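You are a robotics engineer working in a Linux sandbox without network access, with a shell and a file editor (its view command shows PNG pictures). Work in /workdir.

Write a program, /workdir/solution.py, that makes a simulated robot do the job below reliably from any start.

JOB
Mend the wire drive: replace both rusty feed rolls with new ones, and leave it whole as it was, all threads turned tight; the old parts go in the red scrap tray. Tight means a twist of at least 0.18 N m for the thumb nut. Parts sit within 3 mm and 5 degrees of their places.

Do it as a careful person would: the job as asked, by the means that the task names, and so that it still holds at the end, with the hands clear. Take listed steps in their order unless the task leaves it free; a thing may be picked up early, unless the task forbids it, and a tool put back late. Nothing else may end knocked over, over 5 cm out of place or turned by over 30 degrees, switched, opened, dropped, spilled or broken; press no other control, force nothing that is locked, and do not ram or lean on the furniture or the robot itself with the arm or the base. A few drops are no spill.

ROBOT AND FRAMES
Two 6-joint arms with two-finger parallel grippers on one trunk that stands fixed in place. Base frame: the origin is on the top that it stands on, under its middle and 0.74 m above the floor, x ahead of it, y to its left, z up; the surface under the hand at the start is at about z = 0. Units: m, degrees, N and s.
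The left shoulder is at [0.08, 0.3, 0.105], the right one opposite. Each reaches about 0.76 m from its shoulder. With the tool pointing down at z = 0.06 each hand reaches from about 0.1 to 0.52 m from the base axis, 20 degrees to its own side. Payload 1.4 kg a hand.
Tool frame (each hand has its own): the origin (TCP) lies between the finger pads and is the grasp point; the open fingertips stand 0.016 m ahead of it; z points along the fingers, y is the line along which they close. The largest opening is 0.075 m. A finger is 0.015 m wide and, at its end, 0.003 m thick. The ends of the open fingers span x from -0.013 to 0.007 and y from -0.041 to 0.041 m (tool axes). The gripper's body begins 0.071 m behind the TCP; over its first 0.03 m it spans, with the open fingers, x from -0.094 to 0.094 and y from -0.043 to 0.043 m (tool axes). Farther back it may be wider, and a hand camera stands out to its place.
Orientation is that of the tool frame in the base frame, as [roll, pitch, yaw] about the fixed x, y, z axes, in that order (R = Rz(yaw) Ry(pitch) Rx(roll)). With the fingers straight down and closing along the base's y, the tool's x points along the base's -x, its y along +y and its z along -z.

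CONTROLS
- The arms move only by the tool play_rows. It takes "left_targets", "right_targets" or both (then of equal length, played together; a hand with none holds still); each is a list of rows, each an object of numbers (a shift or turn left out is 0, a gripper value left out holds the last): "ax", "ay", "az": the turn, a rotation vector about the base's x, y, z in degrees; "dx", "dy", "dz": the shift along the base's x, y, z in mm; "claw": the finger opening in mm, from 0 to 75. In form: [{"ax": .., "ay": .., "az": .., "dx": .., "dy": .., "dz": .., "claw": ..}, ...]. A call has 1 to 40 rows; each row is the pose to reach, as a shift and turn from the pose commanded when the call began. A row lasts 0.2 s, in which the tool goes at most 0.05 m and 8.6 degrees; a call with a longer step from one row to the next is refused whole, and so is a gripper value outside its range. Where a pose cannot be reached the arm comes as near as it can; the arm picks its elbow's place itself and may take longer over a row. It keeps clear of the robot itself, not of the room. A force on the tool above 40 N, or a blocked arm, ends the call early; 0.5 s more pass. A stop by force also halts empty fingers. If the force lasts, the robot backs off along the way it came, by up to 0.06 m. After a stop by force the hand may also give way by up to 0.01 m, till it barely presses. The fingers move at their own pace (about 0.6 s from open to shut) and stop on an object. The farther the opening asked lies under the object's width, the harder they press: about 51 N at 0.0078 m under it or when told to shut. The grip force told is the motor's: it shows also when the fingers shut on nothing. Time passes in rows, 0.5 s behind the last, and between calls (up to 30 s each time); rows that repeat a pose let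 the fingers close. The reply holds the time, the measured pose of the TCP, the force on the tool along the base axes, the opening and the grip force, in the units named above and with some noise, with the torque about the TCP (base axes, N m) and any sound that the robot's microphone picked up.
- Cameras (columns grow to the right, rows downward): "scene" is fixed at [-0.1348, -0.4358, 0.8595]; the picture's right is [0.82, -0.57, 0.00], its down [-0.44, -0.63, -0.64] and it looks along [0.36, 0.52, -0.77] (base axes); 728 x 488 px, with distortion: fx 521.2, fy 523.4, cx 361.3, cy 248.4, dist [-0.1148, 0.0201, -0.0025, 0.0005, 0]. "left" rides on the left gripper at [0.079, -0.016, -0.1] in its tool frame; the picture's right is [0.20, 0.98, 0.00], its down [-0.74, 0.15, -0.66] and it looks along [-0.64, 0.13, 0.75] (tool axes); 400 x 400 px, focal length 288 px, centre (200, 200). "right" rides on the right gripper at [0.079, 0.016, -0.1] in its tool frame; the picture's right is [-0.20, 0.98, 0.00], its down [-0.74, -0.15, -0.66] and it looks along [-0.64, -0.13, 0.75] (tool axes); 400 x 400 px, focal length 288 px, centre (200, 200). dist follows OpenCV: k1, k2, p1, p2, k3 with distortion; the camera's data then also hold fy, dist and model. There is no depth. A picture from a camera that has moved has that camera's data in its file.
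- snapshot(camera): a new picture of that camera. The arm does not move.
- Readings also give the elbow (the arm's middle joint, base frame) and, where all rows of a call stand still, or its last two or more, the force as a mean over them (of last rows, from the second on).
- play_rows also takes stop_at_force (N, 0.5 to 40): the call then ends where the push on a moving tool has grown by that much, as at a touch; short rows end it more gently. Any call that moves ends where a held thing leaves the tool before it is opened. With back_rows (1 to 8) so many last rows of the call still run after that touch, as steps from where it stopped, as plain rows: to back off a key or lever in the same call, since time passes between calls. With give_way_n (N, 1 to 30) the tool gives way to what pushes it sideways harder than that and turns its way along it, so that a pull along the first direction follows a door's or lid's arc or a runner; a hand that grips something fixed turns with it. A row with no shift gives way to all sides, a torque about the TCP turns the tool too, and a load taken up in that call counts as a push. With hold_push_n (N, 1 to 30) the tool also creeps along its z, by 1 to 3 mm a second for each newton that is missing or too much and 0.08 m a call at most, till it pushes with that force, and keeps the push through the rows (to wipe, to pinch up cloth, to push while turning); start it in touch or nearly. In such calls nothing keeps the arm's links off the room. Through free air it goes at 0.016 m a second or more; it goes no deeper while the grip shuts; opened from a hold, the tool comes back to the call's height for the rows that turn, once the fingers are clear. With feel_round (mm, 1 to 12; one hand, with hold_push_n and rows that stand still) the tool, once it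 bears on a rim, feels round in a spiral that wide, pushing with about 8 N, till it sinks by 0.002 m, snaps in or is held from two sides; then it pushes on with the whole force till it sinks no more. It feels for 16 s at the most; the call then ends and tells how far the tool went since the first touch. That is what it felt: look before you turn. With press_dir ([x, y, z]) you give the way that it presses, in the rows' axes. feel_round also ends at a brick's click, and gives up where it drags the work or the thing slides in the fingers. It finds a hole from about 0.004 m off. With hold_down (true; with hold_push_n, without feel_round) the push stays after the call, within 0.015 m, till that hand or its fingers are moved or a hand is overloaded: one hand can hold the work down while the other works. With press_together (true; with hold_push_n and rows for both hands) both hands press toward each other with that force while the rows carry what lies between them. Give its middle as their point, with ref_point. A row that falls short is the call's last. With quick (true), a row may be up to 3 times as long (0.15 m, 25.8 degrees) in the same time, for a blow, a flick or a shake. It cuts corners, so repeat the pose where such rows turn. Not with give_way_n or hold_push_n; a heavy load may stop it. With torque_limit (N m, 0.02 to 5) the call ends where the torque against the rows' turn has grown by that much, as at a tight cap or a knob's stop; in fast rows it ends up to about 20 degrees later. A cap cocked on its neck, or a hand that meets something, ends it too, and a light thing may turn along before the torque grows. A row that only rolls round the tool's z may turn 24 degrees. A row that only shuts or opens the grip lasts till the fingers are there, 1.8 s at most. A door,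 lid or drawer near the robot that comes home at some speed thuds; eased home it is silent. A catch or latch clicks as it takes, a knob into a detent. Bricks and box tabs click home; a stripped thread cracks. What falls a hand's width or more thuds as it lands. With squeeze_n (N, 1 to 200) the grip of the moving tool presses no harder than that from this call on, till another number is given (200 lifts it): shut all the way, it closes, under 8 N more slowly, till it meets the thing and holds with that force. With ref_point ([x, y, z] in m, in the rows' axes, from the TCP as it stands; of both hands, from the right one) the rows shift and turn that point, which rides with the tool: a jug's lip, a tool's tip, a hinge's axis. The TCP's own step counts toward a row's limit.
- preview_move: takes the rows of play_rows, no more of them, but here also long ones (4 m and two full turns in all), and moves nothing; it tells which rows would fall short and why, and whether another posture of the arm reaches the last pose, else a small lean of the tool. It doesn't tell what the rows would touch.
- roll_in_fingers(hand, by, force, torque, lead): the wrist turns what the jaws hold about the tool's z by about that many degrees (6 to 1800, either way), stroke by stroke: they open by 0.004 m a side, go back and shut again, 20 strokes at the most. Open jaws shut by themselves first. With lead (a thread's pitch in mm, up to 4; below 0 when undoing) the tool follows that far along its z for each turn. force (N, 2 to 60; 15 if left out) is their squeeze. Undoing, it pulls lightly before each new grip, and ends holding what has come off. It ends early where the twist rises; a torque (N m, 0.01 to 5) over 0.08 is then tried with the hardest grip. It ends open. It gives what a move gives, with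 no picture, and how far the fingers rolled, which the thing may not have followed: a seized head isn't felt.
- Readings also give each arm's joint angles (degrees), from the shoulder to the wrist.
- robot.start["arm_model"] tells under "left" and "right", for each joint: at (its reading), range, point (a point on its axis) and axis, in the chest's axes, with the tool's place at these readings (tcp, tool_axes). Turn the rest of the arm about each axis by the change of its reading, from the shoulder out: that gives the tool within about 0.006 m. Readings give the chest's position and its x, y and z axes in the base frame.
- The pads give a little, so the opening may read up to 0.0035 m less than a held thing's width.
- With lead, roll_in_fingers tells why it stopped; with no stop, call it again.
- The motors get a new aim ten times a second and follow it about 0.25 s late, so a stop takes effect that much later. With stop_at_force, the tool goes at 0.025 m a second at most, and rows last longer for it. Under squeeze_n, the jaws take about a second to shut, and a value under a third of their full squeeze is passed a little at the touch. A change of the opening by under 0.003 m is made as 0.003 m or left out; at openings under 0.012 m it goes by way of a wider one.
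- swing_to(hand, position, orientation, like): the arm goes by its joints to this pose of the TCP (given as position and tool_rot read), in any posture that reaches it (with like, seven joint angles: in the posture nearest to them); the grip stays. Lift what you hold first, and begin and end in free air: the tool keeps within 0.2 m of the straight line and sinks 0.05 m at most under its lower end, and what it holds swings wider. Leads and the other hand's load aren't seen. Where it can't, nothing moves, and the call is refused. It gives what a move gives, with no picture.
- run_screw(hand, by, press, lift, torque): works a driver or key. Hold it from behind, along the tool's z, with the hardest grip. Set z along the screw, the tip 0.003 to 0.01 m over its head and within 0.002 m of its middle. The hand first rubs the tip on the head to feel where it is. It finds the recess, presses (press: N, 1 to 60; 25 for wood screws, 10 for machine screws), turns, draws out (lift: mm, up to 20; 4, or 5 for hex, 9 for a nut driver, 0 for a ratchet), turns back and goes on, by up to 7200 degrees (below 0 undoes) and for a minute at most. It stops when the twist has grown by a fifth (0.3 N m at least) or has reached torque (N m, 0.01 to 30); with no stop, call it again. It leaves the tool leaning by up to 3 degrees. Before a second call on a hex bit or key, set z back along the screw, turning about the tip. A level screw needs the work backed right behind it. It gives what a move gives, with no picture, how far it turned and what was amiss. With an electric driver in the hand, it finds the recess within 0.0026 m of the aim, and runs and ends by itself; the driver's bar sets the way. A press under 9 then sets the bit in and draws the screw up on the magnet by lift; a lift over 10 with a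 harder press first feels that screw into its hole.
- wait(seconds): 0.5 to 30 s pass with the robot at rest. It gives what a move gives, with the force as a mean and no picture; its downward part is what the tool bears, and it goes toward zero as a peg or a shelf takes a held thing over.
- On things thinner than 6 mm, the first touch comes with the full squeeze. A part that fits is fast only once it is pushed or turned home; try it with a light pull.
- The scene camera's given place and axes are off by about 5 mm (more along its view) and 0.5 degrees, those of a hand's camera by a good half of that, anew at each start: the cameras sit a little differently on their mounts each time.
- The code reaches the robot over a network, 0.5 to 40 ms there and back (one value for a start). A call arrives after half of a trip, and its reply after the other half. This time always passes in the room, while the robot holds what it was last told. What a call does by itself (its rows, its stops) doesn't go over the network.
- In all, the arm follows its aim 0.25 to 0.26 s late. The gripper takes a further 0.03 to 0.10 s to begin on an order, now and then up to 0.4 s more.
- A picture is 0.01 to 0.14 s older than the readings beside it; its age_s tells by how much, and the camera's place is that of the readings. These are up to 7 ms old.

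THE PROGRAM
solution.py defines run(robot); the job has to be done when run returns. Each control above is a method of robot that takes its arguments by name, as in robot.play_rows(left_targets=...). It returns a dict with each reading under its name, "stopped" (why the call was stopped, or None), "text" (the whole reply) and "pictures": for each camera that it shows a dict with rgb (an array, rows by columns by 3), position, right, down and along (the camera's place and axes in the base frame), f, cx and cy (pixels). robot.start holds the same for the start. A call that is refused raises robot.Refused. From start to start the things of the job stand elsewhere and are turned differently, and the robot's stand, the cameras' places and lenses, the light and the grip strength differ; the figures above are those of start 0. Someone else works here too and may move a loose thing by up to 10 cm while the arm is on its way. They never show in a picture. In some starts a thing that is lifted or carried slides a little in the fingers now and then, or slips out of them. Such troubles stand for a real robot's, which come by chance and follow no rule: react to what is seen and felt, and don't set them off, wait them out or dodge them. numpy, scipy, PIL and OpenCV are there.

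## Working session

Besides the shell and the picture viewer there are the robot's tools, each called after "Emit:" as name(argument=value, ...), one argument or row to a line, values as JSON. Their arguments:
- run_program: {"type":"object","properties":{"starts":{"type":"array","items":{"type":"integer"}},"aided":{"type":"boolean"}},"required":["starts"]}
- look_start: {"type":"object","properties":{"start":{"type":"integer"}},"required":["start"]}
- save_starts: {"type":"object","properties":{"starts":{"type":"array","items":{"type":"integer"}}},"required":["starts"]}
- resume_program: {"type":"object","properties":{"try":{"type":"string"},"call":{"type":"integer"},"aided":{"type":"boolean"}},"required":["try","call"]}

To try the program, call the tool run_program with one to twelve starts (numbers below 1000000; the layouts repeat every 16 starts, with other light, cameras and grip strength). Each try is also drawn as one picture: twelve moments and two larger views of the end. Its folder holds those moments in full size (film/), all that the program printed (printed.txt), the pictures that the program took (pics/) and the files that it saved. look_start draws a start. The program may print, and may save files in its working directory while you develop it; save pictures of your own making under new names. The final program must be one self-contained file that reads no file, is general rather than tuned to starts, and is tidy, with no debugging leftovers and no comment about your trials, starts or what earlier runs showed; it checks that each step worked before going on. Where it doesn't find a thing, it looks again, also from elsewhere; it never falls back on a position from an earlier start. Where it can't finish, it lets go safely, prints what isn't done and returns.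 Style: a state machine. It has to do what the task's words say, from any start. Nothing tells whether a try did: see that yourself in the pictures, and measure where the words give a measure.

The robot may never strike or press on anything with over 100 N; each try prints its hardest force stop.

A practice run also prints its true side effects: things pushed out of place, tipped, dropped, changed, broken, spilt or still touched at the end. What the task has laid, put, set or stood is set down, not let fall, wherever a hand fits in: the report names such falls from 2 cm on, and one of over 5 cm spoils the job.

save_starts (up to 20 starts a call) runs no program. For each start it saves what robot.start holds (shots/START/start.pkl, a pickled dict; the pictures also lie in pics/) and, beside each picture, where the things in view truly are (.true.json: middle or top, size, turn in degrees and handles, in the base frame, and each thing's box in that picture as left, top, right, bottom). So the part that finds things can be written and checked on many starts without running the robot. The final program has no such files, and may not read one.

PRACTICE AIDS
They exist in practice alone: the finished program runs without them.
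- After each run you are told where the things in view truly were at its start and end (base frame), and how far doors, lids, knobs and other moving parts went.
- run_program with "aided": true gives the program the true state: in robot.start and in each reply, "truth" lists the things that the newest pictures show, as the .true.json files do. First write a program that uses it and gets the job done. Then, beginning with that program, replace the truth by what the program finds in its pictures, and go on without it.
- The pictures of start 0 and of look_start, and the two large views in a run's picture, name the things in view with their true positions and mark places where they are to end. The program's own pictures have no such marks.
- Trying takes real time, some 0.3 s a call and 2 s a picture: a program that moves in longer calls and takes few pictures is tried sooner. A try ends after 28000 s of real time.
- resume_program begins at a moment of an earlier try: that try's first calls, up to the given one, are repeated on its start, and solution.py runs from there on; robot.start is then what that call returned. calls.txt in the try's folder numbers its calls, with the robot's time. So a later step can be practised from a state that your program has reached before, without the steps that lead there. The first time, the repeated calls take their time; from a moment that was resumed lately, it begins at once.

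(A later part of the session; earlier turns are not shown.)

```bash
cd /workdir && cat src/40_arm.py src/50_world.py
```

```text
# ---------------------------------------------------------------------------
# The arms
# ---------------------------------------------------------------------------

class Trouble(Exception):
    """A step did not work; the job looks at the state of things and goes on from there."""


class Chain:
    """An arm's kinematics, for many postures at once.  The elbow is kept from stretching out."""

    STRAIGHTEST = np.radians(34)

    def __init__(self, model, chest):
        self.used = [i for i, (low, high) in enumerate(model["range"]) if high > low]
        self.home = np.radians(model["at"])[self.used]
        self.limits = np.radians(model["range"])[self.used].T
        self.limits[0, 2] = max(self.limits[0, 2], self.STRAIGHTEST)
        self.points = apply(chest, np.array(model["point"])[self.used])
        self.axes = unit(np.array(model["axis"])[self.used]) @ chest[:3, :3].T
        self.tool = chest @ pose(model["tcp"], Rotation.from_matrix(np.transpose(model["tool_axes"])).as_matrix())

    def forward(self, postures):
        """The tool poses, and for each joint the motion that it gives to the base's origin."""
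        T = np.tile(np.eye(4), (len(postures), 1, 1))
        twists = np.zeros((len(postures), 6, len(self.used)))
        for i, (point, axis) in enumerate(zip(self.points, self.axes)):
            twists[:, 3:, i] = T[:, :3, :3] @ axis
            twists[:, :3, i] = np.cross(T[:, :3, :3] @ point + T[:, :3, 3], twists[:, 3:, i])
            step = np.tile(np.eye(4), (len(postures), 1, 1))
            step[:, :3, :3] = turn(np.outer(postures[:, i] - self.home[i], axis))
            step[:, :3, 3] = point - step[:, :3, :3] @ point
            T = T @ step
        return T @ self.tool, twists

    def solve(self, goals, seed, limits):
        """The postures nearest to the goals, place before direction, and by how much they miss (m)."""
        postures = np.clip(np.broadcast_to(seed, (len(goals), len(self.used))), *limits)
        for weight in [0.2] * 14 + [0.02] * 8:
            T, twists = self.forward(postures)
            error = np.c_[goals[:, :3, 3] - T[:, :3, 3],
                          weight * rotvec(goals[:, :3, :3] @ T[:, :3, :3].transpose(0, 2, 1))]
            miss = np.linalg.norm(error * ([1] * 3 + [0.1 / weight] * 3), axis=1)
            if miss.max() < 1e-5:
                break
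            J = np.concatenate([twists[:, :3] + np.cross(twists[:, 3:], T[:, :3, 3:], axis=1),
                                weight * twists[:, 3:]], axis=1)
            pull = np.einsum("nij,ni->nj", J, error)
            stuck = (postures <= limits[0]) & (pull < 0) | (postures >= limits[1]) & (pull > 0)
            J = J * ~stuck[:, None]
            step = np.linalg.solve(J.transpose(0, 2, 1) @ J + (0.02 * weight) ** 2 * np.eye(J.shape[2]),
                                   (pull * ~stuck)[..., None])[..., 0]
            step /= np.maximum(1, np.abs(step).max(1, keepdims=True) / 0.5)
            postures = np.clip(postures + step, *limits)
        return postures, miss


def between(a, b, shift_step, turn_step=7.0):
    """The poses after a, up to b, on the straight way."""
    shift, spin = b[:3, 3] - a[:3, 3], rotvec(b[:3, :3] @ a[:3, :3].T)
    n = int(max(1, np.ceil(np.linalg.norm(shift) / shift_step), np.ceil(np.degrees(np.linalg.norm(spin)) / turn_step)))
    return [pose(a[:3, 3] + k / n * shift, turn(k / n * spin) @ a[:3, :3]) for k in range(1, n + 1)]


class Arm:
    """One arm.  Its poses are true ones: the motors' readings with the joints' errors taken out."""

    def __init__(self, robot, side):
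        start = robot.start
        self.robot, self.side = robot, side
        self.model = start["arm_model"][side]
        self.chest = pose(start["chest position"], np.transpose(start["chest axes"]))
        self.drawn = Chain(self.model, self.chest)
        self.calibrate(np.zeros(6), np.zeros(3))
        self.mount = nominal_mount(side)
        self.held, self.grip, self.span = None, None, 0.0
        self.sees_drive = False
        self.heard = set()
        self.take_in(start)
        self.forget_aim()

    def calibrate(self, offsets, foot_shift):
        self.offsets = offsets
        self.chain = Chain(self.model, shifted(self.chest, foot_shift))
        self.foot = flat(self.chain.points[0])

    def take_in(self, reply):
        self.reply = reply
        rpy = reply[self.side + "_tool_rot"]
        self.reading = pose(reply[self.side + "_position"], Rotation.from_euler("xyz", rpy, degrees=True).as_matrix())
        told = np.radians(reply[self.side + "_joint angles"])[self.chain.used]
        self.joints = self.drawn.solve(self.reading[None], told, [told - 0.1, told + 0.1])[0][0]
        self.width = reply[self.side + "_width"]
        self.force, self.torque = np.array(reply[self.side + "_contact_force"]), np.array(reply[self.side + "_torque"])
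        for line in reply["text"].splitlines():
            if line.startswith("heard"):
                self.heard.update(re.findall("[a-z]+", line))

    def forget_aim(self):
        self.aim, self.wanted, self.trim = self.reading, self.joints, np.zeros(6)

    @property
    def posture(self):
        return self.joints + self.offsets

    @property
    def pose(self):
        return self.chain.forward(self.posture[None])[0][0]

    @property
    def goal(self):
        """Where the tool was last sent."""
        return self.chain.forward((self.wanted + self.offsets)[None])[0][0]

    @property
    def lag(self):
        return self.pose[:3, 3] - self.goal[:3, 3]

    @property
    def camera(self):
        return self.pose @ self.mount

    @property
    def grips(self):
        """Whether the fingers stand as far apart as the thing that they are to hold is wide."""
        return self.span - 5 * MM < self.width < self.span + 3 * MM

    def solve(self, goals, seed=None, spare=1.0):
        limits = self.chain.limits + self.offsets + np.radians([[spare], [-spare]])
        return self.chain.solve(np.asarray(goals), self.wanted + self.offsets if seed is None else seed, limits)

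    def play(self, postures, claw=None, **options):
        """Moves through the postures, with the fingers going to the opening claw.  Only a torque_limit may stop it."""
        wanted = np.asarray(postures) - self.offsets
        aims = [pose(T[:3, 3] + self.trim[:3], turn(self.trim[3:]) @ T[:3, :3]) for T in self.drawn.forward(wanted)[0]]
        steps = [T for a, b in zip([self.aim] + aims, aims) for T in between(a, b, 0.048, 24 if "quick" in options else 8.4)]
        for first in range(0, len(steps), 40):
            rows = []
            for T in steps[first:first + 40]:
                move = np.r_[(T[:3, 3] - self.aim[:3, 3]) / MM, np.degrees(rotvec(T[:3, :3] @ self.aim[:3, :3].T))]
                rows.append(dict(zip(("dx", "dy", "dz", "ax", "ay", "az"), move.tolist())))
                if claw is not None:
                    rows[-1]["claw"] = float(claw / MM)
            self.take_in(self.robot.play_rows(**{self.side + "_targets": rows}, **options))
            self.aim = T
            if self.reply["stopped"]:
                self.forget_aim()
                if "torque_limit" in options and "torque" in self.reply["stopped"]:
                    return
                raise Trouble(self.reply["stopped"])
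            if "out of reach" in self.reply["text"]:
                self.forget_aim()
                raise Trouble("the %s hand fell short on its way" % self.side)
        self.wanted = wanted[-1]
        if self.held and not self.grips:
            raise Trouble("the %s has slipped from the fingers" % self.held.kind.name)

    def follow(self, goals, seeds=None, **options):
        """Moves through tool poses.  At the end of its reach the tool leans, but it keeps to their places."""
        postures = self.solve(goals, seeds)[0]
        reached = self.chain.forward(postures)[0]
        jumps = np.abs(np.diff(postures, axis=0, prepend=[self.wanted + self.offsets]))
        if np.abs(reached - goals)[:, :3, 3].max() > 4 * MM or jumps.max() > np.radians(30):
            raise Trouble("the %s arm can't follow that way" % self.side)
        self.play(postures, **options)

    def line(self, goal, step=0.02, **options):
        self.follow(between(self.goal, goal, step), **options)

    def shift(self, shift, step=0.01, **options):
        self.line(shifted(self.goal, shift), step, **options)

    def rise(self, height, step=0.01):
        """Goes up by that height, or as far as the arm reaches.  Gives the height gained."""
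        start = self.goal
        goals = np.array(between(start, shifted(start, height * UP), step))
        postures = self.solve(goals, spare=2.0)[0]
        reached = np.abs(self.chain.forward(postures)[0] - goals)[:, :3, 3].max(1) < 4 * MM
        self.play([self.wanted + self.offsets, *postures[np.logical_and.accumulate(reached)]])
        return self.goal[2, 3] - start[2, 3]

    def upright(self, point, yaw):
        """The tool's pose with the fingers straight down at a point; yaw counts from the line from the foot."""
        return pose(point, downward(heading(point - self.foot) + yaw)) @ pose(-PINCH)

    def yaw_of(self, T):
        return wrap(heading(-T[:3, 0]) - heading(apply(T, PINCH) - self.foot))

    def twist(self, yaw, lead=0.0, step=15.0, **options):
        """Turns the upright tool about its fingertips to that yaw, following a thread of that lead."""
        point, first = apply(self.goal, PINCH), self.yaw_of(self.goal)
        yaws = np.linspace(first, yaw, int(abs(yaw - first) / step) + 2)[1:]
        goals = [self.upright(point + lead * (y - first) / 360 * UP, y) for y in yaws]
        self.follow(goals, self.chain.home, **options, **({"quick": True} if step > 8 else {}))

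    def stay(self, rows=1, **options):
        self.play([self.wanted + self.offsets] * rows, **options)

    def relax(self):
        """Takes the aim back to where the tool is, so that it no longer presses."""
        self.play([self.posture])

    def correct(self, level, upright):
        """Aims beyond the goal by what the soft joints lack.  False if that is within the given bounds."""
        error = np.r_[-self.lag, rotvec(self.goal[:3, :3] @ self.pose[:3, :3].T)]
        error[2] *= abs(error[2]) > upright
        if not error[2] and max(np.linalg.norm(error[:2]), 0.05 * np.linalg.norm(error[3:])) < level:
            return False
        most = np.r_[[12 * MM] * 3, np.radians([3] * 3)]
        self.trim = np.clip(self.trim + 0.8 * error, -most, most)
        return True

    def steady(self, level, upright=2 * MM, tries=5):
        for _ in range(tries):
            if not self.correct(level, upright):
                return
            self.stay()

    def picture(self):
        picture = Picture(self.robot.snapshot(camera=self.side)["pictures"][self.side])
        mask_gripper(picture, self.mount, self.width)
        return picture


class Calibration:
    """A Kalman filter for the drive's pose and for each arm's errors.

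    An arm's errors are those of its joints, with a lasting part and a part that
    fades as the arm moves on, and a shift of its foot.
    """

    LASTING = np.radians([1.0, 2.0, 2.0, 3.5, 2.5, 2.5])
    FADING = np.radians([0.15, 0.2, 0.25, 0.35, 0.3, 0.3])
    FOOT = np.array([12.0, 8.0, 4.0]) * MM

    def __init__(self, arms):
        self.arms = arms
        self.drive = None
        self.errors = np.zeros((len(arms), 15))
        self.cov = np.diag(np.r_[np.zeros(6), np.tile(np.r_[self.LASTING, self.FADING, self.FOOT], len(arms))] ** 2)
        self.last = [arm.joints for arm in arms]

    def suppose(self, drive, cov):
        self.drive = drive
        self.cov[:6], self.cov[:, :6] = 0, 0
        self.cov[:6, :6] = cov

    def fade(self, arm):
        k = self.arms.index(arm)
        fading = np.arange(6) + 15 * k + 12
        keep = 0.98 * np.exp(-np.linalg.norm(arm.joints - self.last[k]) / np.radians(80))
        self.last[k] = arm.joints
        self.errors[k, 6:12] *= keep
        self.cov[fading] *= keep
        self.cov[:, fading] *= keep
        self.cov[fading, fading] += (1 - keep ** 2) * self.FADING ** 2
        self.hand_out()

    def expect(self, arm, drive):
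        """The drive's pose in the arm's camera, its covariance, and how it hangs on the state."""
        first = 6 + 15 * self.arms.index(arm)
        twists = arm.chain.forward(arm.posture[None])[1][0]
        H = np.zeros((6, len(self.cov)))
        H[:, :6] = np.eye(6)
        H[:, first:first + 15] = -twist_map(inv(drive)) @ np.c_[twists, twists, np.eye(6, 3)]
        return inv(arm.camera) @ drive, H @ self.cov @ H.T, H

    def learn(self, arm, fit):
        before = np.zeros(len(self.cov))
        for _ in range(3):
            guess, cov, H = self.expect(arm, self.drive)
            gain = self.cov @ H.T @ np.linalg.solve(np.eye(6) + fit.info @ cov, fit.info)
            change = gain @ (unsmall(inv(guess) @ fit.T) + H @ before)
            self.drive = self.drive @ small((change - before)[:6])
            self.errors += (change - before)[6:].reshape(self.errors.shape)
            before = change
            self.hand_out()
        self.cov = self.cov - gain @ H @ self.cov
        self.cov = (self.cov + self.cov.T) / 2

    def hand_out(self):
        for arm, errors in zip(self.arms, self.errors):
            arm.calibrate(errors[:6] + errors[6:12], errors[12:])


# ---------------------------------------------------------------------------
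# What is known of the workplace
# ---------------------------------------------------------------------------

class Thing:
    """A thing sits on one of its seats, lies loose (at T), is held by an arm, or is missing."""

    def __init__(self, kind, seat=None):
        self.kind, self.seat, self.T = kind, seat, None
        self.rise = 0.0
        self.fast = seat is not None
        self.in_view = False
        self.last_seen = None
        self.fallen = False
        self.in_the_way = False
        self.tried = []

    @property
    def on_drive(self):
        return shifted(self.kind.seats[self.seat], max(self.rise, 0.0) * UP)

    def lose(self, T, fallen=True):
        """The thing is no longer at T.  One that may have fallen must be looked at from several sides."""
        self.T, self.last_seen, self.fallen = None, T, fallen


class Cell:
    """The arms and the things, kept up to date by every picture of a hand camera."""

    def __init__(self, robot):
        self.robot = robot
        self.arms = [Arm(robot, side) for side in ("left", "right")]
        self.calibration = Calibration(self.arms)
        self.things = [Thing(kind, seat) for kind in (GUARD, NUT, OLD_ROLL) for seat in range(len(kind.seats))]
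        self.things += [Thing(kind) for kind in (NEW_ROLL, NEW_ROLL, TRAY, BOARD)]
        self.glimpses, self.overviewed = [], []

    @property
    def drive(self):
        return self.calibration.drive

    @property
    def furniture(self):
        return MAST + [disc(*arm.foot[:2] / MM, 50, 0, 350, BLACK) for arm in self.arms]

    def all(self, *kinds):
        return [thing for thing in self.things if thing.kind in kinds]

    def pose_of(self, thing):
        for arm in self.arms:
            if arm.held is thing:
                return arm.pose @ inv(arm.grip)
        if thing.seat is not None and self.drive is not None:
            return self.drive @ thing.on_drive
        return thing.T

    def resting(self, thing):
        """The thing's pose, raised out of whatever it seems to be sunk into."""
        T = self.pose_of(thing)
        if thing.seat is not None:
            return T
        if thing.kind.radius > 0.03 and tilt_of(T) < 8 and T[2, 3] < 0.02:
            T = pose(T[:3, 3], turn_z(heading(T[:3, 0])))
        under = [s for other in self.all(TRAY, BOARD) if other is not thing and other.T is not None
                 for s in placed(other.kind.solids, other.T)]
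        support = 0.02 - cast(under + [BENCH], flat(T[:3, 3]) + 0.02 * UP, -UP[None])[0][0]
        return shifted(T, max(0.0, min(support, 0.013) - T[2, 3], -apply(T, thing.kind.hull)[:, 2].min()) * UP)

    def missing(self, *kinds):
        return [thing for thing in self.all(*kinds) if self.pose_of(thing) is None]

    def solids(self, but=(), drive=True):
        solids = placed(DRIVE, self.drive) if drive and self.drive is not None else []
        for thing in self.things:
            if thing not in but and self.pose_of(thing) is not None:
                solids += placed(thing.kind.solids, self.pose_of(thing))
        return solids

    def suspected(self):
        """The room that a lost guard may take up: all round where it was, and on top of the drive."""
        solids = []
        for guard in self.missing(GUARD):
            place = flat(guard.last_seen[:3, 3]) if guard.last_seen is not None else None
            if place is not None:
                solids.append(disc(*place[:2] / MM, 190, 0, GUARD.height / MM, YELLOW))
            if place is not None and gap(place, self.drive[:3, 3]) < 0.16:
                solids += placed(GUARD.solids, self.drive @ shifted(GUARD.seats[0], GUARD.entry * UP))
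        return solids

    def obstacles(self, but=()):
        """Till the drive is found, the whole bench is taken to be as high as the drive."""
        bench = BENCH if self.drive is not None else BENCH.moved(pose(0.155 * UP))
        return self.solids([*but] + [arm.held for arm in self.arms]) + self.suspected() + self.furniture + [bench]

    def behind(self, points):
        """How far points reach into the room behind the drive, which is not surveyed and so is shunned."""
        x, y, z = np.moveaxis(points - (self.drive[:3, 3] if self.drive is not None else AHEAD), -1, 0)
        return np.maximum(np.minimum(x - 0.4 * z - 0.16, 0.38 - np.abs(y)).max(-1), 0)

    def rate(self, arm, goals, opening, but=(), margin=0.0):
        """The cost of tool poses among all that is known."""
        goals, hull = np.asarray(goals), hand_hull(arm.mount, opening)
        return rate(arm, goals, hull, self.obstacles(but), margin) + self.behind(apply_all(goals, hull)) / 0.02

    # Pictures

    def visible(self, arm, picture, points, but=()):
        """Which of the points the picture shows, unhidden and from near enough."""
        camera = arm.camera
        seen = apply(inv(camera), points)
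        depth = cast(self.solids(but), camera[:3, 3], points - camera[:3, 3])[0]
        near = (seen[:, 2] > 0.03) & (np.linalg.norm(seen, axis=1) < 0.45)
        return picture.shows(picture.project(seen)) & near & (depth > 0.98)

    def sight(self, arm, picture, kind):
        return Sight(picture, arm.camera, kind, self.solids() + self.furniture)

    def look(self, arm):
        """Takes a picture and brings everything in it up to date."""
        picture = arm.picture()
        self.calibration.fade(arm)
        if self.drive is None:
            self.notice_drive(arm, picture)
        if self.drive is not None:
            if arm.held:
                self.measure_grip(arm, picture)
            self.measure_drive(arm, picture)
            for thing in self.things:
                if thing.T is not None:
                    self.follow(arm, picture, thing)
            for kind in (GUARD, TRAY, BOARD, NEW_ROLL, OLD_ROLL, NUT):
                if self.missing(kind) and not any(thing.fallen for thing in self.missing(kind)):
                    self.notice(arm, picture, kind)
        return picture

    def assembly(self):
        seated = [thing for thing in self.things if thing.seat is not None]
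        return seated, DRIVE + [s for t in seated for s in placed(t.kind.solids, t.on_drive)]

    def notice_drive(self, arm, picture):
        """Tries the drive's model on the picture's largest yellow patches, and on the one that the scene camera showed."""
        solids = self.assembly()[1]
        top = pose((GUARD_SEAT * MM + GUARD.top) * UP)
        for T in patches(picture, arm.camera, GUARD, top[2, 3])[:2] + self.overviewed[:1]:
            if not self.visible(arm, picture, apply(T, GUARD.hull)).any():
                continue
            guesses = [pose(flat(T[:3, 3]), T[:3, :3] @ turn_z(flip)) for flip in (0, 180)]
            fits = [fit_among(picture, arm.camera, solids, guess,
                              self.calibration.expect(arm, guess)[1] + spread(8, 3, top), [], 3) for guess in guesses]
            fit = max(fits, key=lambda fit: fit.count)
            note("notice drive", T[:3, 3] / MM, "%.2f %.0f" % (fit.agreement, fit.count), "other %.2f %.0f" % min((f.agreement, f.count) for f in fits))  # DBG
            if fit.agreement > 0.68 and fit.count > 150:
                seen = arm.camera @ fit.T
                self.calibration.suppose(pose(flat(seen[:3, 3]), turn_z(heading(seen[:3, 0]))),
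                                         spread(np.array([100, 100, 1.5]), np.array([0.1, 0.1, 20])))
                self.calibration.learn(arm, fit)
                return
            self.glimpses.append((GUARD, apply(T, GUARD.top * UP)))

    def measure_drive(self, arm, picture):
        seated, solids = self.assembly()
        arm.sees_drive = False
        marks = np.array([s.frame[:3, 3] for s in placed(solids, self.drive)])
        if self.visible(arm, picture, marks + 0.03 * UP, self.things).sum() < 4:
            return
        cov = self.calibration.expect(arm, self.drive)[1] + spread(1, 0.3, inv(self.drive) @ arm.pose)
        fit = fit_among(picture, arm.camera, solids, self.drive, cov, self.solids(seated, drive=False),
                       3 if np.trace(cov[3:, 3:]) > np.radians(2) ** 2 else 1)
        before = inv(self.drive) @ arm.pose  # DBG
        if fit.agreement > (0.54 if fit.count > 120 else 0.6) and fit.count > 40:
            self.calibration.learn(arm, fit)
            arm.sees_drive = True
        note("drive %.2f %.0f" % (fit.agreement, fit.count), "jump", mmdeg(unsmall(inv(before) @ inv(self.drive) @ arm.pose)))  # DBG
        keep(arm, picture, "drive", solids, fit)  # DBG

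    def measure_grip(self, arm, picture):
        """Measures how the held thing sits in the fingers.  Close over its seat a nut is lost in its own shadow."""
        thing = arm.held
        place = (inv(self.drive) @ self.pose_of(thing))[:3, 3]
        if thing.kind is NUT and min(np.linalg.norm(place - seat[:3, 3]) for seat in NUT.seats) < 0.022:
            return
        cov = spread(np.array([3, 0.7, 3]), np.array([1.5, 6, 2]), arm.grip @ pose(PINCH))
        fit = fit_among(picture, arm.camera, thing.kind.solids, self.pose_of(thing), cov, self.solids([thing]))
        thing.in_view = fit.agreement > 0.55
        note("grip %.2f %.0f" % (fit.agreement, fit.count), mmdeg(unsmall(inv(arm.grip @ pose(PINCH)) @ arm.grip @ arm.mount @ fit.T @ arm.grip @ pose(PINCH))))  # DBG
        keep(arm, picture, "grip", thing.kind.solids, fit)  # DBG
        if thing.in_view:
            arm.grip = inv(arm.mount @ fit.T)

    def locate(self, arm, picture, thing, T, doubt, least):
        """The thing's pose near T, or None.

        A thing that is about level is taken to lie level unless the picture clearly says otherwise.
        A mere glimpse shows that a known thing is there, but does not change its pose.
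        """
        kind, others, camera = thing.kind, self.solids([thing]), arm.camera

        def fit(guess, turns, searches):
            cov = spread(np.array([doubt, doubt, 6]), np.array(turns), pose(kind.top / 2 * UP))
            return fit_among(picture, camera, kind.solids, guess, cov, others, searches)

        if tilt_of(T) > 45:
            best = fit(T, [4, 4, 4], 2)
        else:
            best = fit(pose(T[:3, 3], turn_z(heading(T[:3, 0]))), [1, 1, 5], 2)
            for guess in (T, camera @ best.T) if kind in PARTS else ():
                askew = fit(guess, [4, 4, 4] if kind is GUARD else [15, 15, 1], 1)
                if (askew.agreement > best.agreement + 0.05 and askew.count > max(best.count, 25)
                        and (3 if kind is GUARD else 7) < tilt_of(camera @ askew.T) < 45):
                    best = askew
        seen = camera @ best.T
        note("locate", kind.name, "%.2f %.0f" % (best.agreement, best.count), against_truth(self, kind, seen))  # DBG
        keep(arm, picture, kind.name, kind.solids, best)  # DBG
        if best.agreement < least or best.count < 10 or apply(seen, kind.hull)[:, 2].min() < -0.022:
            return None
        return seen if best.count > 20 or thing.T is None else T

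    def follow(self, arm, picture, thing):
        """Measures a loose thing anew.  It counts as missing if its place is in plain view and bare."""
        kind, points = thing.kind, apply(thing.T, thing.kind.hull)
        shown = self.visible(arm, picture, points + 2 * MM * UP, [thing]).mean()
        T = self.locate(arm, picture, thing, thing.T, 8, kind.plain) if shown > 0.4 else None
        thing.in_view = T is not None
        if thing.in_view:
            thing.T = T
        elif shown > 0.8 and np.linalg.norm(thing.T[:3, 3] - arm.camera[:3, 3]) < 0.3:
            thing.lose(thing.T, fallen=kind is GUARD or tilt_of(thing.T) > 20 or thing.in_the_way)

    def is_new(self, kind, point):
        """Whether a thing seen there is neither a known one, nor the bore of a roll, nor a part of the robot."""
        known = [(self.pose_of(thing), 1.5 * kind.radius) for thing in self.all(kind)]
        known += [(roll.T, 0.01) for roll in self.all(OLD_ROLL, NEW_ROLL) if kind is NUT]
        return (all(T is None or gap(T[:3, 3], point) > apart for T, apart in known)
                and all(s.distance(point + 0.01 * UP) > 0.016 for s in self.furniture))

    def notice(self, arm, picture, kind):
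        """Finds missing things that lie level on the bench.  A large one must be in the picture as a whole."""
        for T in patches(picture, arm.camera, kind, kind.top)[:4]:
            missing, top = self.missing(kind), apply(T, kind.top * UP)
            if missing and self.is_new(kind, T[:3, 3]) and self.visible(arm, picture, top[None], self.all(TRAY, BOARD))[0]:
                T = self.locate(arm, picture, missing[0], T, 10, kind.plain + 0.05)
                if T is None or kind in (TRAY, GUARD) and picture.shows(
                        picture.project(apply(inv(arm.camera) @ T, kind.hull))).mean() < 0.75:
                    self.glimpses.append((kind, top))
                elif self.is_new(kind, T[:3, 3]):
                    self.found(missing[0], T)

    def found(self, thing, T):
        """The guard looks the same from both ends, and is taken to have turned the least."""
        if thing.kind is GUARD and T[:3, 1] @ thing.last_seen[:3, 1] < 0:
            T = T @ pose(axes=turn_z(180))
        thing.T, thing.in_view, thing.fallen = T, True, False
        thing.in_the_way = thing.kind in PARTS and apply(T, thing.kind.hull)[:, 2].max() > 0.072

    def overview(self, kind, height):
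        """Where the scene camera shows something of the kind's colour and size."""
        picture = Picture(self.robot.snapshot(camera="scene")["pictures"]["scene"])
        self.overviewed = patches(picture, picture.given, kind, height)[:4]
        return [apply(T, kind.top * UP) for T in self.overviewed]
```

Emit:
run_program(
  starts=[180,181,182,183,184,185,186,187,188,189,190,191],
)

```text
start 180: the program ran to its end; ended at 968 s after 662 calls; force stops 0; side effects: none; picture: runs/033_start180/film.png
truly, at the start (base frame, m): new feed roll middle [0.213, -0.101, 0.006], turned 35.0 degrees; new feed roll middle [0.172, -0.007, 0.006], turned 85.0 degrees; roll guard middle [0.238, 0.05, 0.111], turned -90.0 degrees; rusty feed roll middle [0.254, 0.083, 0.096], turned -90.0 degrees; rusty feed roll middle [0.254, 0.017, 0.096], turned -90.0 degrees; red scrap tray middle [0.32, 0.35, 0.015], turned -90.0 degrees; peg board middle [0.25, -0.22, 0.01], turned -90.0 degrees; leaflet middle [0.55, -0.02, 0.133], turned -99.0 degrees
truly, at the end (base frame, m): new feed roll middle [0.254, 0.017, 0.096], turned 88.0 degrees; new feed roll middle [0.254, 0.083, 0.096], turned -37.0 degrees; roll guard middle [0.238, 0.05, 0.111], turned -90.0 degrees; rusty feed roll middle [0.318, 0.382, 0.01], turned -70.0 degrees; rusty feed roll middle [0.32, 0.319, 0.01], turned -19.0 degrees; scrap top [0.32, 0.35, 0.004], turned -90.0 degrees; red scrap tray middle [0.32, 0.35, 0.015], turned -90.0 degrees; peg board middle [0.25, -0.22, 0.01], turned -90.0 degrees
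ROLL_ON: the new roll is not where it was
done: rusty rolls in the tray, 2 of 2
done: new rolls on their shafts, 2 of 2
done: thumb nuts tight, 2 of 2
done: guard clicked home, 1 of 1

start 181: the program ran to its end; ended at 1158 s after 712 calls; force stops 0; side effects: none; picture: runs/033_start181/film.png
truly, at the start (base frame, m): new feed roll middle [0.274, -0.376, 0.006], turned -124.0 degrees; new feed roll middle [0.457, -0.363, 0.014], turned -132.0 degrees; roll guard middle [0.288, -0.1, 0.111], turned -90.0 degrees; rusty feed roll middle [0.304, -0.067, 0.096], turned -90.0 degrees; rusty feed roll middle [0.304, -0.133, 0.096], turned -90.0 degrees; scrap top [0.37, 0.2, 0.004], turned -90.0 degrees; peg board middle [0.409, -0.344, 0.01], turned -83.0 degrees; red scrap tray middle [0.37, 0.2, 0.015], turned -90.0 degrees; leaflet middle [0.609, 0.008, 0.133], turned -72.0 degrees
truly, at the end (base frame, m): new feed roll middle [0.304, -0.067, 0.096], turned -35.0 degrees; new feed roll middle [0.304, -0.133, 0.096], turned -91.0 degrees; roll guard middle [0.288, -0.1, 0.111], turned -90.0 degrees; rusty feed roll middle [0.37, 0.232, 0.01], turned -70.0 degrees; rusty feed roll middle [0.372, 0.164, 0.01], turned -87.0 degrees; scrap top [0.37, 0.2, 0.004], turned -90.0 degrees; peg board middle [0.409, -0.344, 0.01], turned -83.0 degrees; red scrap tray middle [0.37, 0.2, 0.015], turned -90.0 degrees
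ROLL_ON: the new roll can't be made out beside its seat
done: rusty rolls in the tray, 2 of 2
done: new rolls on their shafts, 2 of 2
done: thumb nuts tight, 2 of 2
done: guard clicked home, 1 of 1

start 182: the program ran to its end; ended at 1037 s after 710 calls; force stops 0; side effects: none; picture: runs/033_start182/film.png
truly, at the start (base frame, m): new feed roll middle [0.21, -0.126, 0.006], turned -48.0 degrees; new feed roll middle [0.46, -0.191, 0.006], turned -32.0 degrees; roll guard middle [0.288, -0.1, 0.111], turned -90.0 degrees; scrap top [0.37, 0.2, 0.004], turned -90.0 degrees; red scrap tray middle [0.37, 0.2, 0.015], turned -90.0 degrees; peg board middle [0.3, -0.37, 0.01], turned -90.0 degrees; leaflet middle [0.671, -0.204, 0.133], turned -86.0 degrees
truly, at the end (base frame, m): roll guard middle [0.288, -0.1, 0.111], turned -90.0 degrees; rusty feed roll middle [0.37, 0.23, 0.01], turned -61.0 degrees; rusty feed roll middle [0.37, 0.169, 0.01], turned -109.0 degrees; scrap top [0.37, 0.2, 0.004], turned -90.0 degrees; peg board middle [0.3, -0.37, 0.01], turned -90.0 degrees; red scrap tray middle [0.37, 0.2, 0.015], turned -90.0 degrees
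NUT_OFF: the spot for the thumb nut is not free
ROLL_ON: the new roll is not where it was
done: rusty rolls in the tray, 2 of 2
done: new rolls on their shafts, 2 of 2
done: thumb nuts tight, 2 of 2
done: guard clicked home, 1 of 1

start 183: the program ran to its end; ended at 1040 s after 645 calls; force stops 0; side effects: none; picture: runs/033_start183/film.png
truly, at the start (base frame, m): new feed roll middle [0.236, -0.023, 0.006], turned 72.0 degrees; new feed roll middle [0.114, -0.113, 0.006], turned 166.0 degrees; roll guard middle [0.288, 0.1, 0.111], turned -90.0 degrees; rusty feed roll middle [0.304, 0.067, 0.096], turned -90.0 degrees; scrap top [0.37, 0.4, 0.004], turned -90.0 degrees; red scrap tray middle [0.37, 0.4, 0.015], turned -90.0 degrees; peg board middle [0.3, -0.17, 0.01], turned -90.0 degrees; leaflet middle [0.622, 0.18, 0.133], turned -76.0 degrees
truly, at the end (base frame, m): roll guard middle [0.288, 0.1, 0.111], turned -90.0 degrees; rusty feed roll middle [0.369, 0.371, 0.01], turned 29.0 degrees; rusty feed roll middle [0.37, 0.428, 0.01], turned 51.0 degrees; scrap top [0.37, 0.4, 0.004], turned -90.0 degrees; red scrap tray middle [0.37, 0.4, 0.015], turned -90.0 degrees; peg board middle [0.3, -0.17, 0.01], turned -90.0 degrees
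done: rusty rolls in the tray, 2 of 2
done: new rolls on their shafts, 2 of 2
done: thumb nuts tight, 2 of 2
done: guard clicked home, 1 of 1

start 184: the program ran to its end; ended at 1009 s after 671 calls; force stops 0; side effects: none; picture: runs/033_start184/film.png
truly, at the start (base frame, m): new feed roll middle [0.297, -0.144, 0.006], turned -52.0 degrees; new feed roll middle [0.086, -0.119, 0.006], turned 172.0 degrees; roll guard middle [0.188, 0.0, 0.111], turned -90.0 degrees; scrap top [0.27, 0.3, 0.004], turned -90.0 degrees; red scrap tray middle [0.27, 0.3, 0.015], turned -90.0 degrees; peg board middle [0.2, -0.27, 0.01], turned -90.0 degrees; leaflet middle [0.552, 0.015, 0.133], turned -94.0 degrees
truly, at the end (base frame, m): roll guard middle [0.188, 0.0, 0.111], turned -90.0 degrees; rusty feed roll middle [0.27, 0.329, 0.01], turned 70.0 degrees; rusty feed roll middle [0.269, 0.269, 0.01], turned -80.0 degrees; scrap top [0.27, 0.3, 0.004], turned -90.0 degrees; red scrap tray middle [0.27, 0.3, 0.015], turned -90.0 degrees; peg board middle [0.2, -0.27, 0.01], turned -90.0 degrees
done: rusty rolls in the tray, 2 of 2
done: new rolls on their shafts, 2 of 2
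done: thumb nuts tight, 2 of 2
done: guard clicked home, 1 of 1

start 185: the program ran to its end; ended at 1055 s after 728 calls; force stops 0; side effects: none; picture: runs/033_start185/film.png
truly, at the start (base frame, m): new feed roll middle [0.363, -0.272, 0.006], turned 119.0 degrees; new feed roll middle [0.242, -0.208, 0.018], turned 42.0 degrees; roll guard middle [0.288, -0.05, 0.111], turned -90.0 degrees; rusty feed roll middle [0.304, -0.017, 0.096], turned -90.0 degrees; rusty feed roll middle [0.304, -0.083, 0.096], turned -90.0 degrees; scrap top [0.37, 0.25, 0.004], turned -90.0 degrees; red scrap tray middle [0.37, 0.25, 0.015], turned -90.0 degrees; peg board middle [0.189, -0.23, 0.01], turned -124.0 degrees; leaflet middle [0.642, -0.156, 0.133], turned -87.0 degrees
truly, at the end (base frame, m): new feed roll middle [0.304, -0.083, 0.096], turned -7.0 degrees; roll guard middle [0.288, -0.05, 0.111], turned -90.0 degrees; rusty feed roll middle [0.371, 0.219, 0.01], turned -71.0 degrees; rusty feed roll middle [0.369, 0.282, 0.01], turned 30.0 degrees; scrap top [0.37, 0.25, 0.004], turned -90.0 degrees; red scrap tray middle [0.37, 0.25, 0.015], turned -90.0 degrees; peg board middle [0.188, -0.231, 0.01], turned -124.0 degrees
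done: rusty rolls in the tray, 2 of 2
done: new rolls on their shafts, 2 of 2
done: thumb nuts tight, 2 of 2
done: guard clicked home, 1 of 1

start 186: the program ran to its end; ended at 960 s after 670 calls; force stops 0; side effects: none; picture: runs/033_start186/film.png
truly, at the start (base frame, m): new feed roll middle [0.183, -0.173, 0.006], turned -104.0 degrees; new feed roll middle [0.427, -0.313, 0.006], turned 27.0 degrees; roll guard middle [0.288, -0.1, 0.111], turned -90.0 degrees; rusty feed roll middle [0.304, -0.067, 0.096], turned -90.0 degrees; rusty feed roll middle [0.304, -0.133, 0.096], turned -90.0 degrees; scrap top [0.37, 0.2, 0.004], turned -90.0 degrees; red scrap tray middle [0.37, 0.2, 0.015], turned -90.0 degrees; peg board middle [0.3, -0.37, 0.01], turned -90.0 degrees; leaflet middle [0.617, -0.047, 0.133], turned -93.0 degrees
truly, at the end (base frame, m): new feed roll middle [0.304, -0.067, 0.096], turned -172.0 degrees; new feed roll middle [0.304, -0.133, 0.096], turned 106.0 degrees; roll guard middle [0.288, -0.1, 0.111], turned -90.0 degrees; rusty feed roll middle [0.371, 0.23, 0.01], turned -1.0 degrees; rusty feed roll middle [0.369, 0.176, 0.01], turned -69.0 degrees; scrap top [0.37, 0.2, 0.004], turned -90.0 degrees; peg board middle [0.3, -0.37, 0.01], turned -90.0 degrees; red scrap tray middle [0.37, 0.2, 0.015], turned -90.0 degrees
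done: rusty rolls in the tray, 2 of 2
done: new rolls on their shafts, 2 of 2
done: thumb nuts tight, 2 of 2
done: guard clicked home, 1 of 1

start 187: the program ran to its end; ended at 1126 s after 738 calls; force stops 0; side effects: none; picture: runs/033_start187/film.png
truly, at the start (base frame, m): new feed roll middle [0.114, -0.105, 0.006], turned 7.0 degrees; new feed roll middle [0.336, 0.03, 0.006], turned -165.0 degrees; roll guard middle [0.188, 0.1, 0.111], turned -90.0 degrees; scrap top [0.27, 0.4, 0.004], turned -90.0 degrees; red scrap tray middle [0.27, 0.4, 0.015], turned -90.0 degrees; peg board middle [0.2, -0.17, 0.01], turned -90.0 degrees; leaflet middle [0.54, 0.025, 0.133], turned -82.0 degrees
truly, at the end (base frame, m): roll guard middle [0.188, 0.1, 0.111], turned -90.0 degrees; rusty feed roll middle [0.271, 0.435, 0.01], turned 80.0 degrees; rusty feed roll middle [0.269, 0.37, 0.01], turned -9.0 degrees; scrap top [0.27, 0.4, 0.004], turned -90.0 degrees; red scrap tray middle [0.27, 0.4, 0.015], turned -90.0 degrees; peg board middle [0.2, -0.17, 0.01], turned -90.0 degrees
ROLL_ON: the new roll is not where it was
ROLL_ON: the new roll can't be made out
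ROLL_ON: stopped in row 4 (left hand): the held thing left the tool; the commanded pose is now the measured one
done: rusty rolls in the tray, 2 of 2
done: new rolls on their shafts, 2 of 2
done: thumb nuts tight, 2 of 2
done: guard clicked home, 1 of 1

start 188: the program ran to its end; ended at 971 s after 700 calls; force stops 0; side effects: none; picture: runs/033_start188/film.png
truly, at the start (base frame, m): new feed roll middle [0.221, -0.29, 0.006], turned 75.0 degrees; new feed roll middle [0.285, -0.234, 0.006], turned 87.0 degrees; roll guard middle [0.288, -0.1, 0.111], turned -90.0 degrees; scrap top [0.37, 0.2, 0.004], turned -90.0 degrees; red scrap tray middle [0.37, 0.2, 0.015], turned -90.0 degrees; peg board middle [0.3, -0.37, 0.01], turned -90.0 degrees; leaflet middle [0.656, -0.046, 0.133], turned -91.0 degrees
truly, at the end (base frame, m): roll guard middle [0.288, -0.1, 0.111], turned -90.0 degrees; rusty feed roll middle [0.368, 0.23, 0.01], turned -72.0 degrees; rusty feed roll middle [0.374, 0.164, 0.01], turned -58.0 degrees; scrap top [0.37, 0.2, 0.004], turned -90.0 degrees; peg board middle [0.3, -0.37, 0.01], turned -90.0 degrees; red scrap tray middle [0.37, 0.2, 0.015], turned -90.0 degrees
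done: rusty rolls in the tray, 2 of 2
done: new rolls on their shafts, 2 of 2
done: thumb nuts tight, 2 of 2
done: guard clicked home, 1 of 1

start 189: the program ran to its end; ended at 1097 s after 684 calls; force stops 0; side effects: none; picture: runs/033_start189/film.png
truly, at the start (base frame, m): new feed roll middle [0.357, -0.3, 0.018], turned -49.0 degrees; new feed roll middle [0.393, -0.416, 0.006], turned -117.0 degrees; roll guard middle [0.288, -0.1, 0.111], turned -90.0 degrees; scrap top [0.37, 0.2, 0.004], turned -90.0 degrees; peg board middle [0.322, -0.291, 0.01], turned -130.0 degrees; red scrap tray middle [0.37, 0.2, 0.015], turned -90.0 degrees; leaflet middle [0.629, -0.021, 0.133], turned -88.0 degrees
truly, at the end (base frame, m): roll guard middle [0.288, -0.1, 0.111], turned -90.0 degrees; rusty feed roll middle [0.368, 0.231, 0.01], turned -80.0 degrees; rusty feed roll middle [0.369, 0.17, 0.01], turned -109.0 degrees; scrap top [0.37, 0.2, 0.004], turned -90.0 degrees; peg board middle [0.323, -0.289, 0.01], turned -129.0 degrees; red scrap tray middle [0.37, 0.2, 0.015], turned -90.0 degrees
done: rusty rolls in the tray, 2 of 2
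done: new rolls on their shafts, 2 of 2
done: thumb nuts tight, 2 of 2
done: guard clicked home, 1 of 1

start 190: the program ran to its end; ended at 994 s after 647 calls; force stops 0; side effects: none; picture: runs/033_start190/film.png
truly, at the start (base frame, m): new feed roll middle [0.185, -0.064, 0.006], turned -102.0 degrees; new feed roll middle [0.335, -0.149, 0.006], turned 142.0 degrees; roll guard middle [0.288, 0.0, 0.111], turned -90.0 degrees; rusty feed roll middle [0.304, 0.033, 0.096], turned -90.0 degrees; rusty feed roll middle [0.304, -0.033, 0.096], turned -90.0 degrees; scrap top [0.37, 0.3, 0.004], turned -90.0 degrees; red scrap tray middle [0.37, 0.3, 0.015], turned -90.0 degrees; peg board middle [0.3, -0.27, 0.01], turned -90.0 degrees; leaflet middle [0.622, -0.102, 0.133], turned -83.0 degrees
truly, at the end (base frame, m): new feed roll middle [0.304, -0.033, 0.096], turned -164.0 degrees; roll guard middle [0.288, 0.0, 0.111], turned -90.0 degrees; rusty feed roll middle [0.369, 0.33, 0.01], turned -60.0 degrees; rusty feed roll middle [0.369, 0.271, 0.01], turned 30.0 degrees; scrap top [0.37, 0.3, 0.004], turned -90.0 degrees; red scrap tray middle [0.37, 0.3, 0.015], turned -90.0 degrees; peg board middle [0.3, -0.27, 0.01], turned -90.0 degrees
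done: rusty rolls in the tray, 2 of 2
done: new rolls on their shafts, 2 of 2
done: thumb nuts tight, 2 of 2
done: guard clicked home, 1 of 1

start 191: the program ran to its end; ended at 1003 s after 721 calls; force stops 0; side effects: none; picture: runs/033_start191/film.png
truly, at the start (base frame, m): new feed roll middle [0.418, -0.259, 0.006], turned -73.0 degrees; new feed roll middle [0.118, -0.153, 0.006], turned -52.0 degrees; roll guard middle [0.288, 0.0, 0.111], turned -90.0 degrees; scrap top [0.37, 0.3, 0.004], turned -90.0 degrees; red scrap tray middle [0.37, 0.3, 0.015], turned -90.0 degrees; peg board middle [0.3, -0.27, 0.01], turned -90.0 degrees; leaflet middle [0.66, -0.102, 0.133], turned -90.0 degrees
truly, at the end (base frame, m): roll guard middle [0.288, 0.0, 0.111], turned -90.0 degrees; rusty feed roll middle [0.37, 0.328, 0.01], turned -12.0 degrees; rusty feed roll middle [0.37, 0.271, 0.01], turned 30.0 degrees; scrap top [0.37, 0.3, 0.004], turned -90.0 degrees; red scrap tray middle [0.37, 0.3, 0.015], turned -90.0 degrees; peg board middle [0.3, -0.27, 0.01], turned -90.0 degrees
done: rusty rolls in the tray, 2 of 2
done: new rolls on their shafts, 2 of 2
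done: thumb nuts tight, 2 of 2
done: guard clicked home, 1 of 1
```

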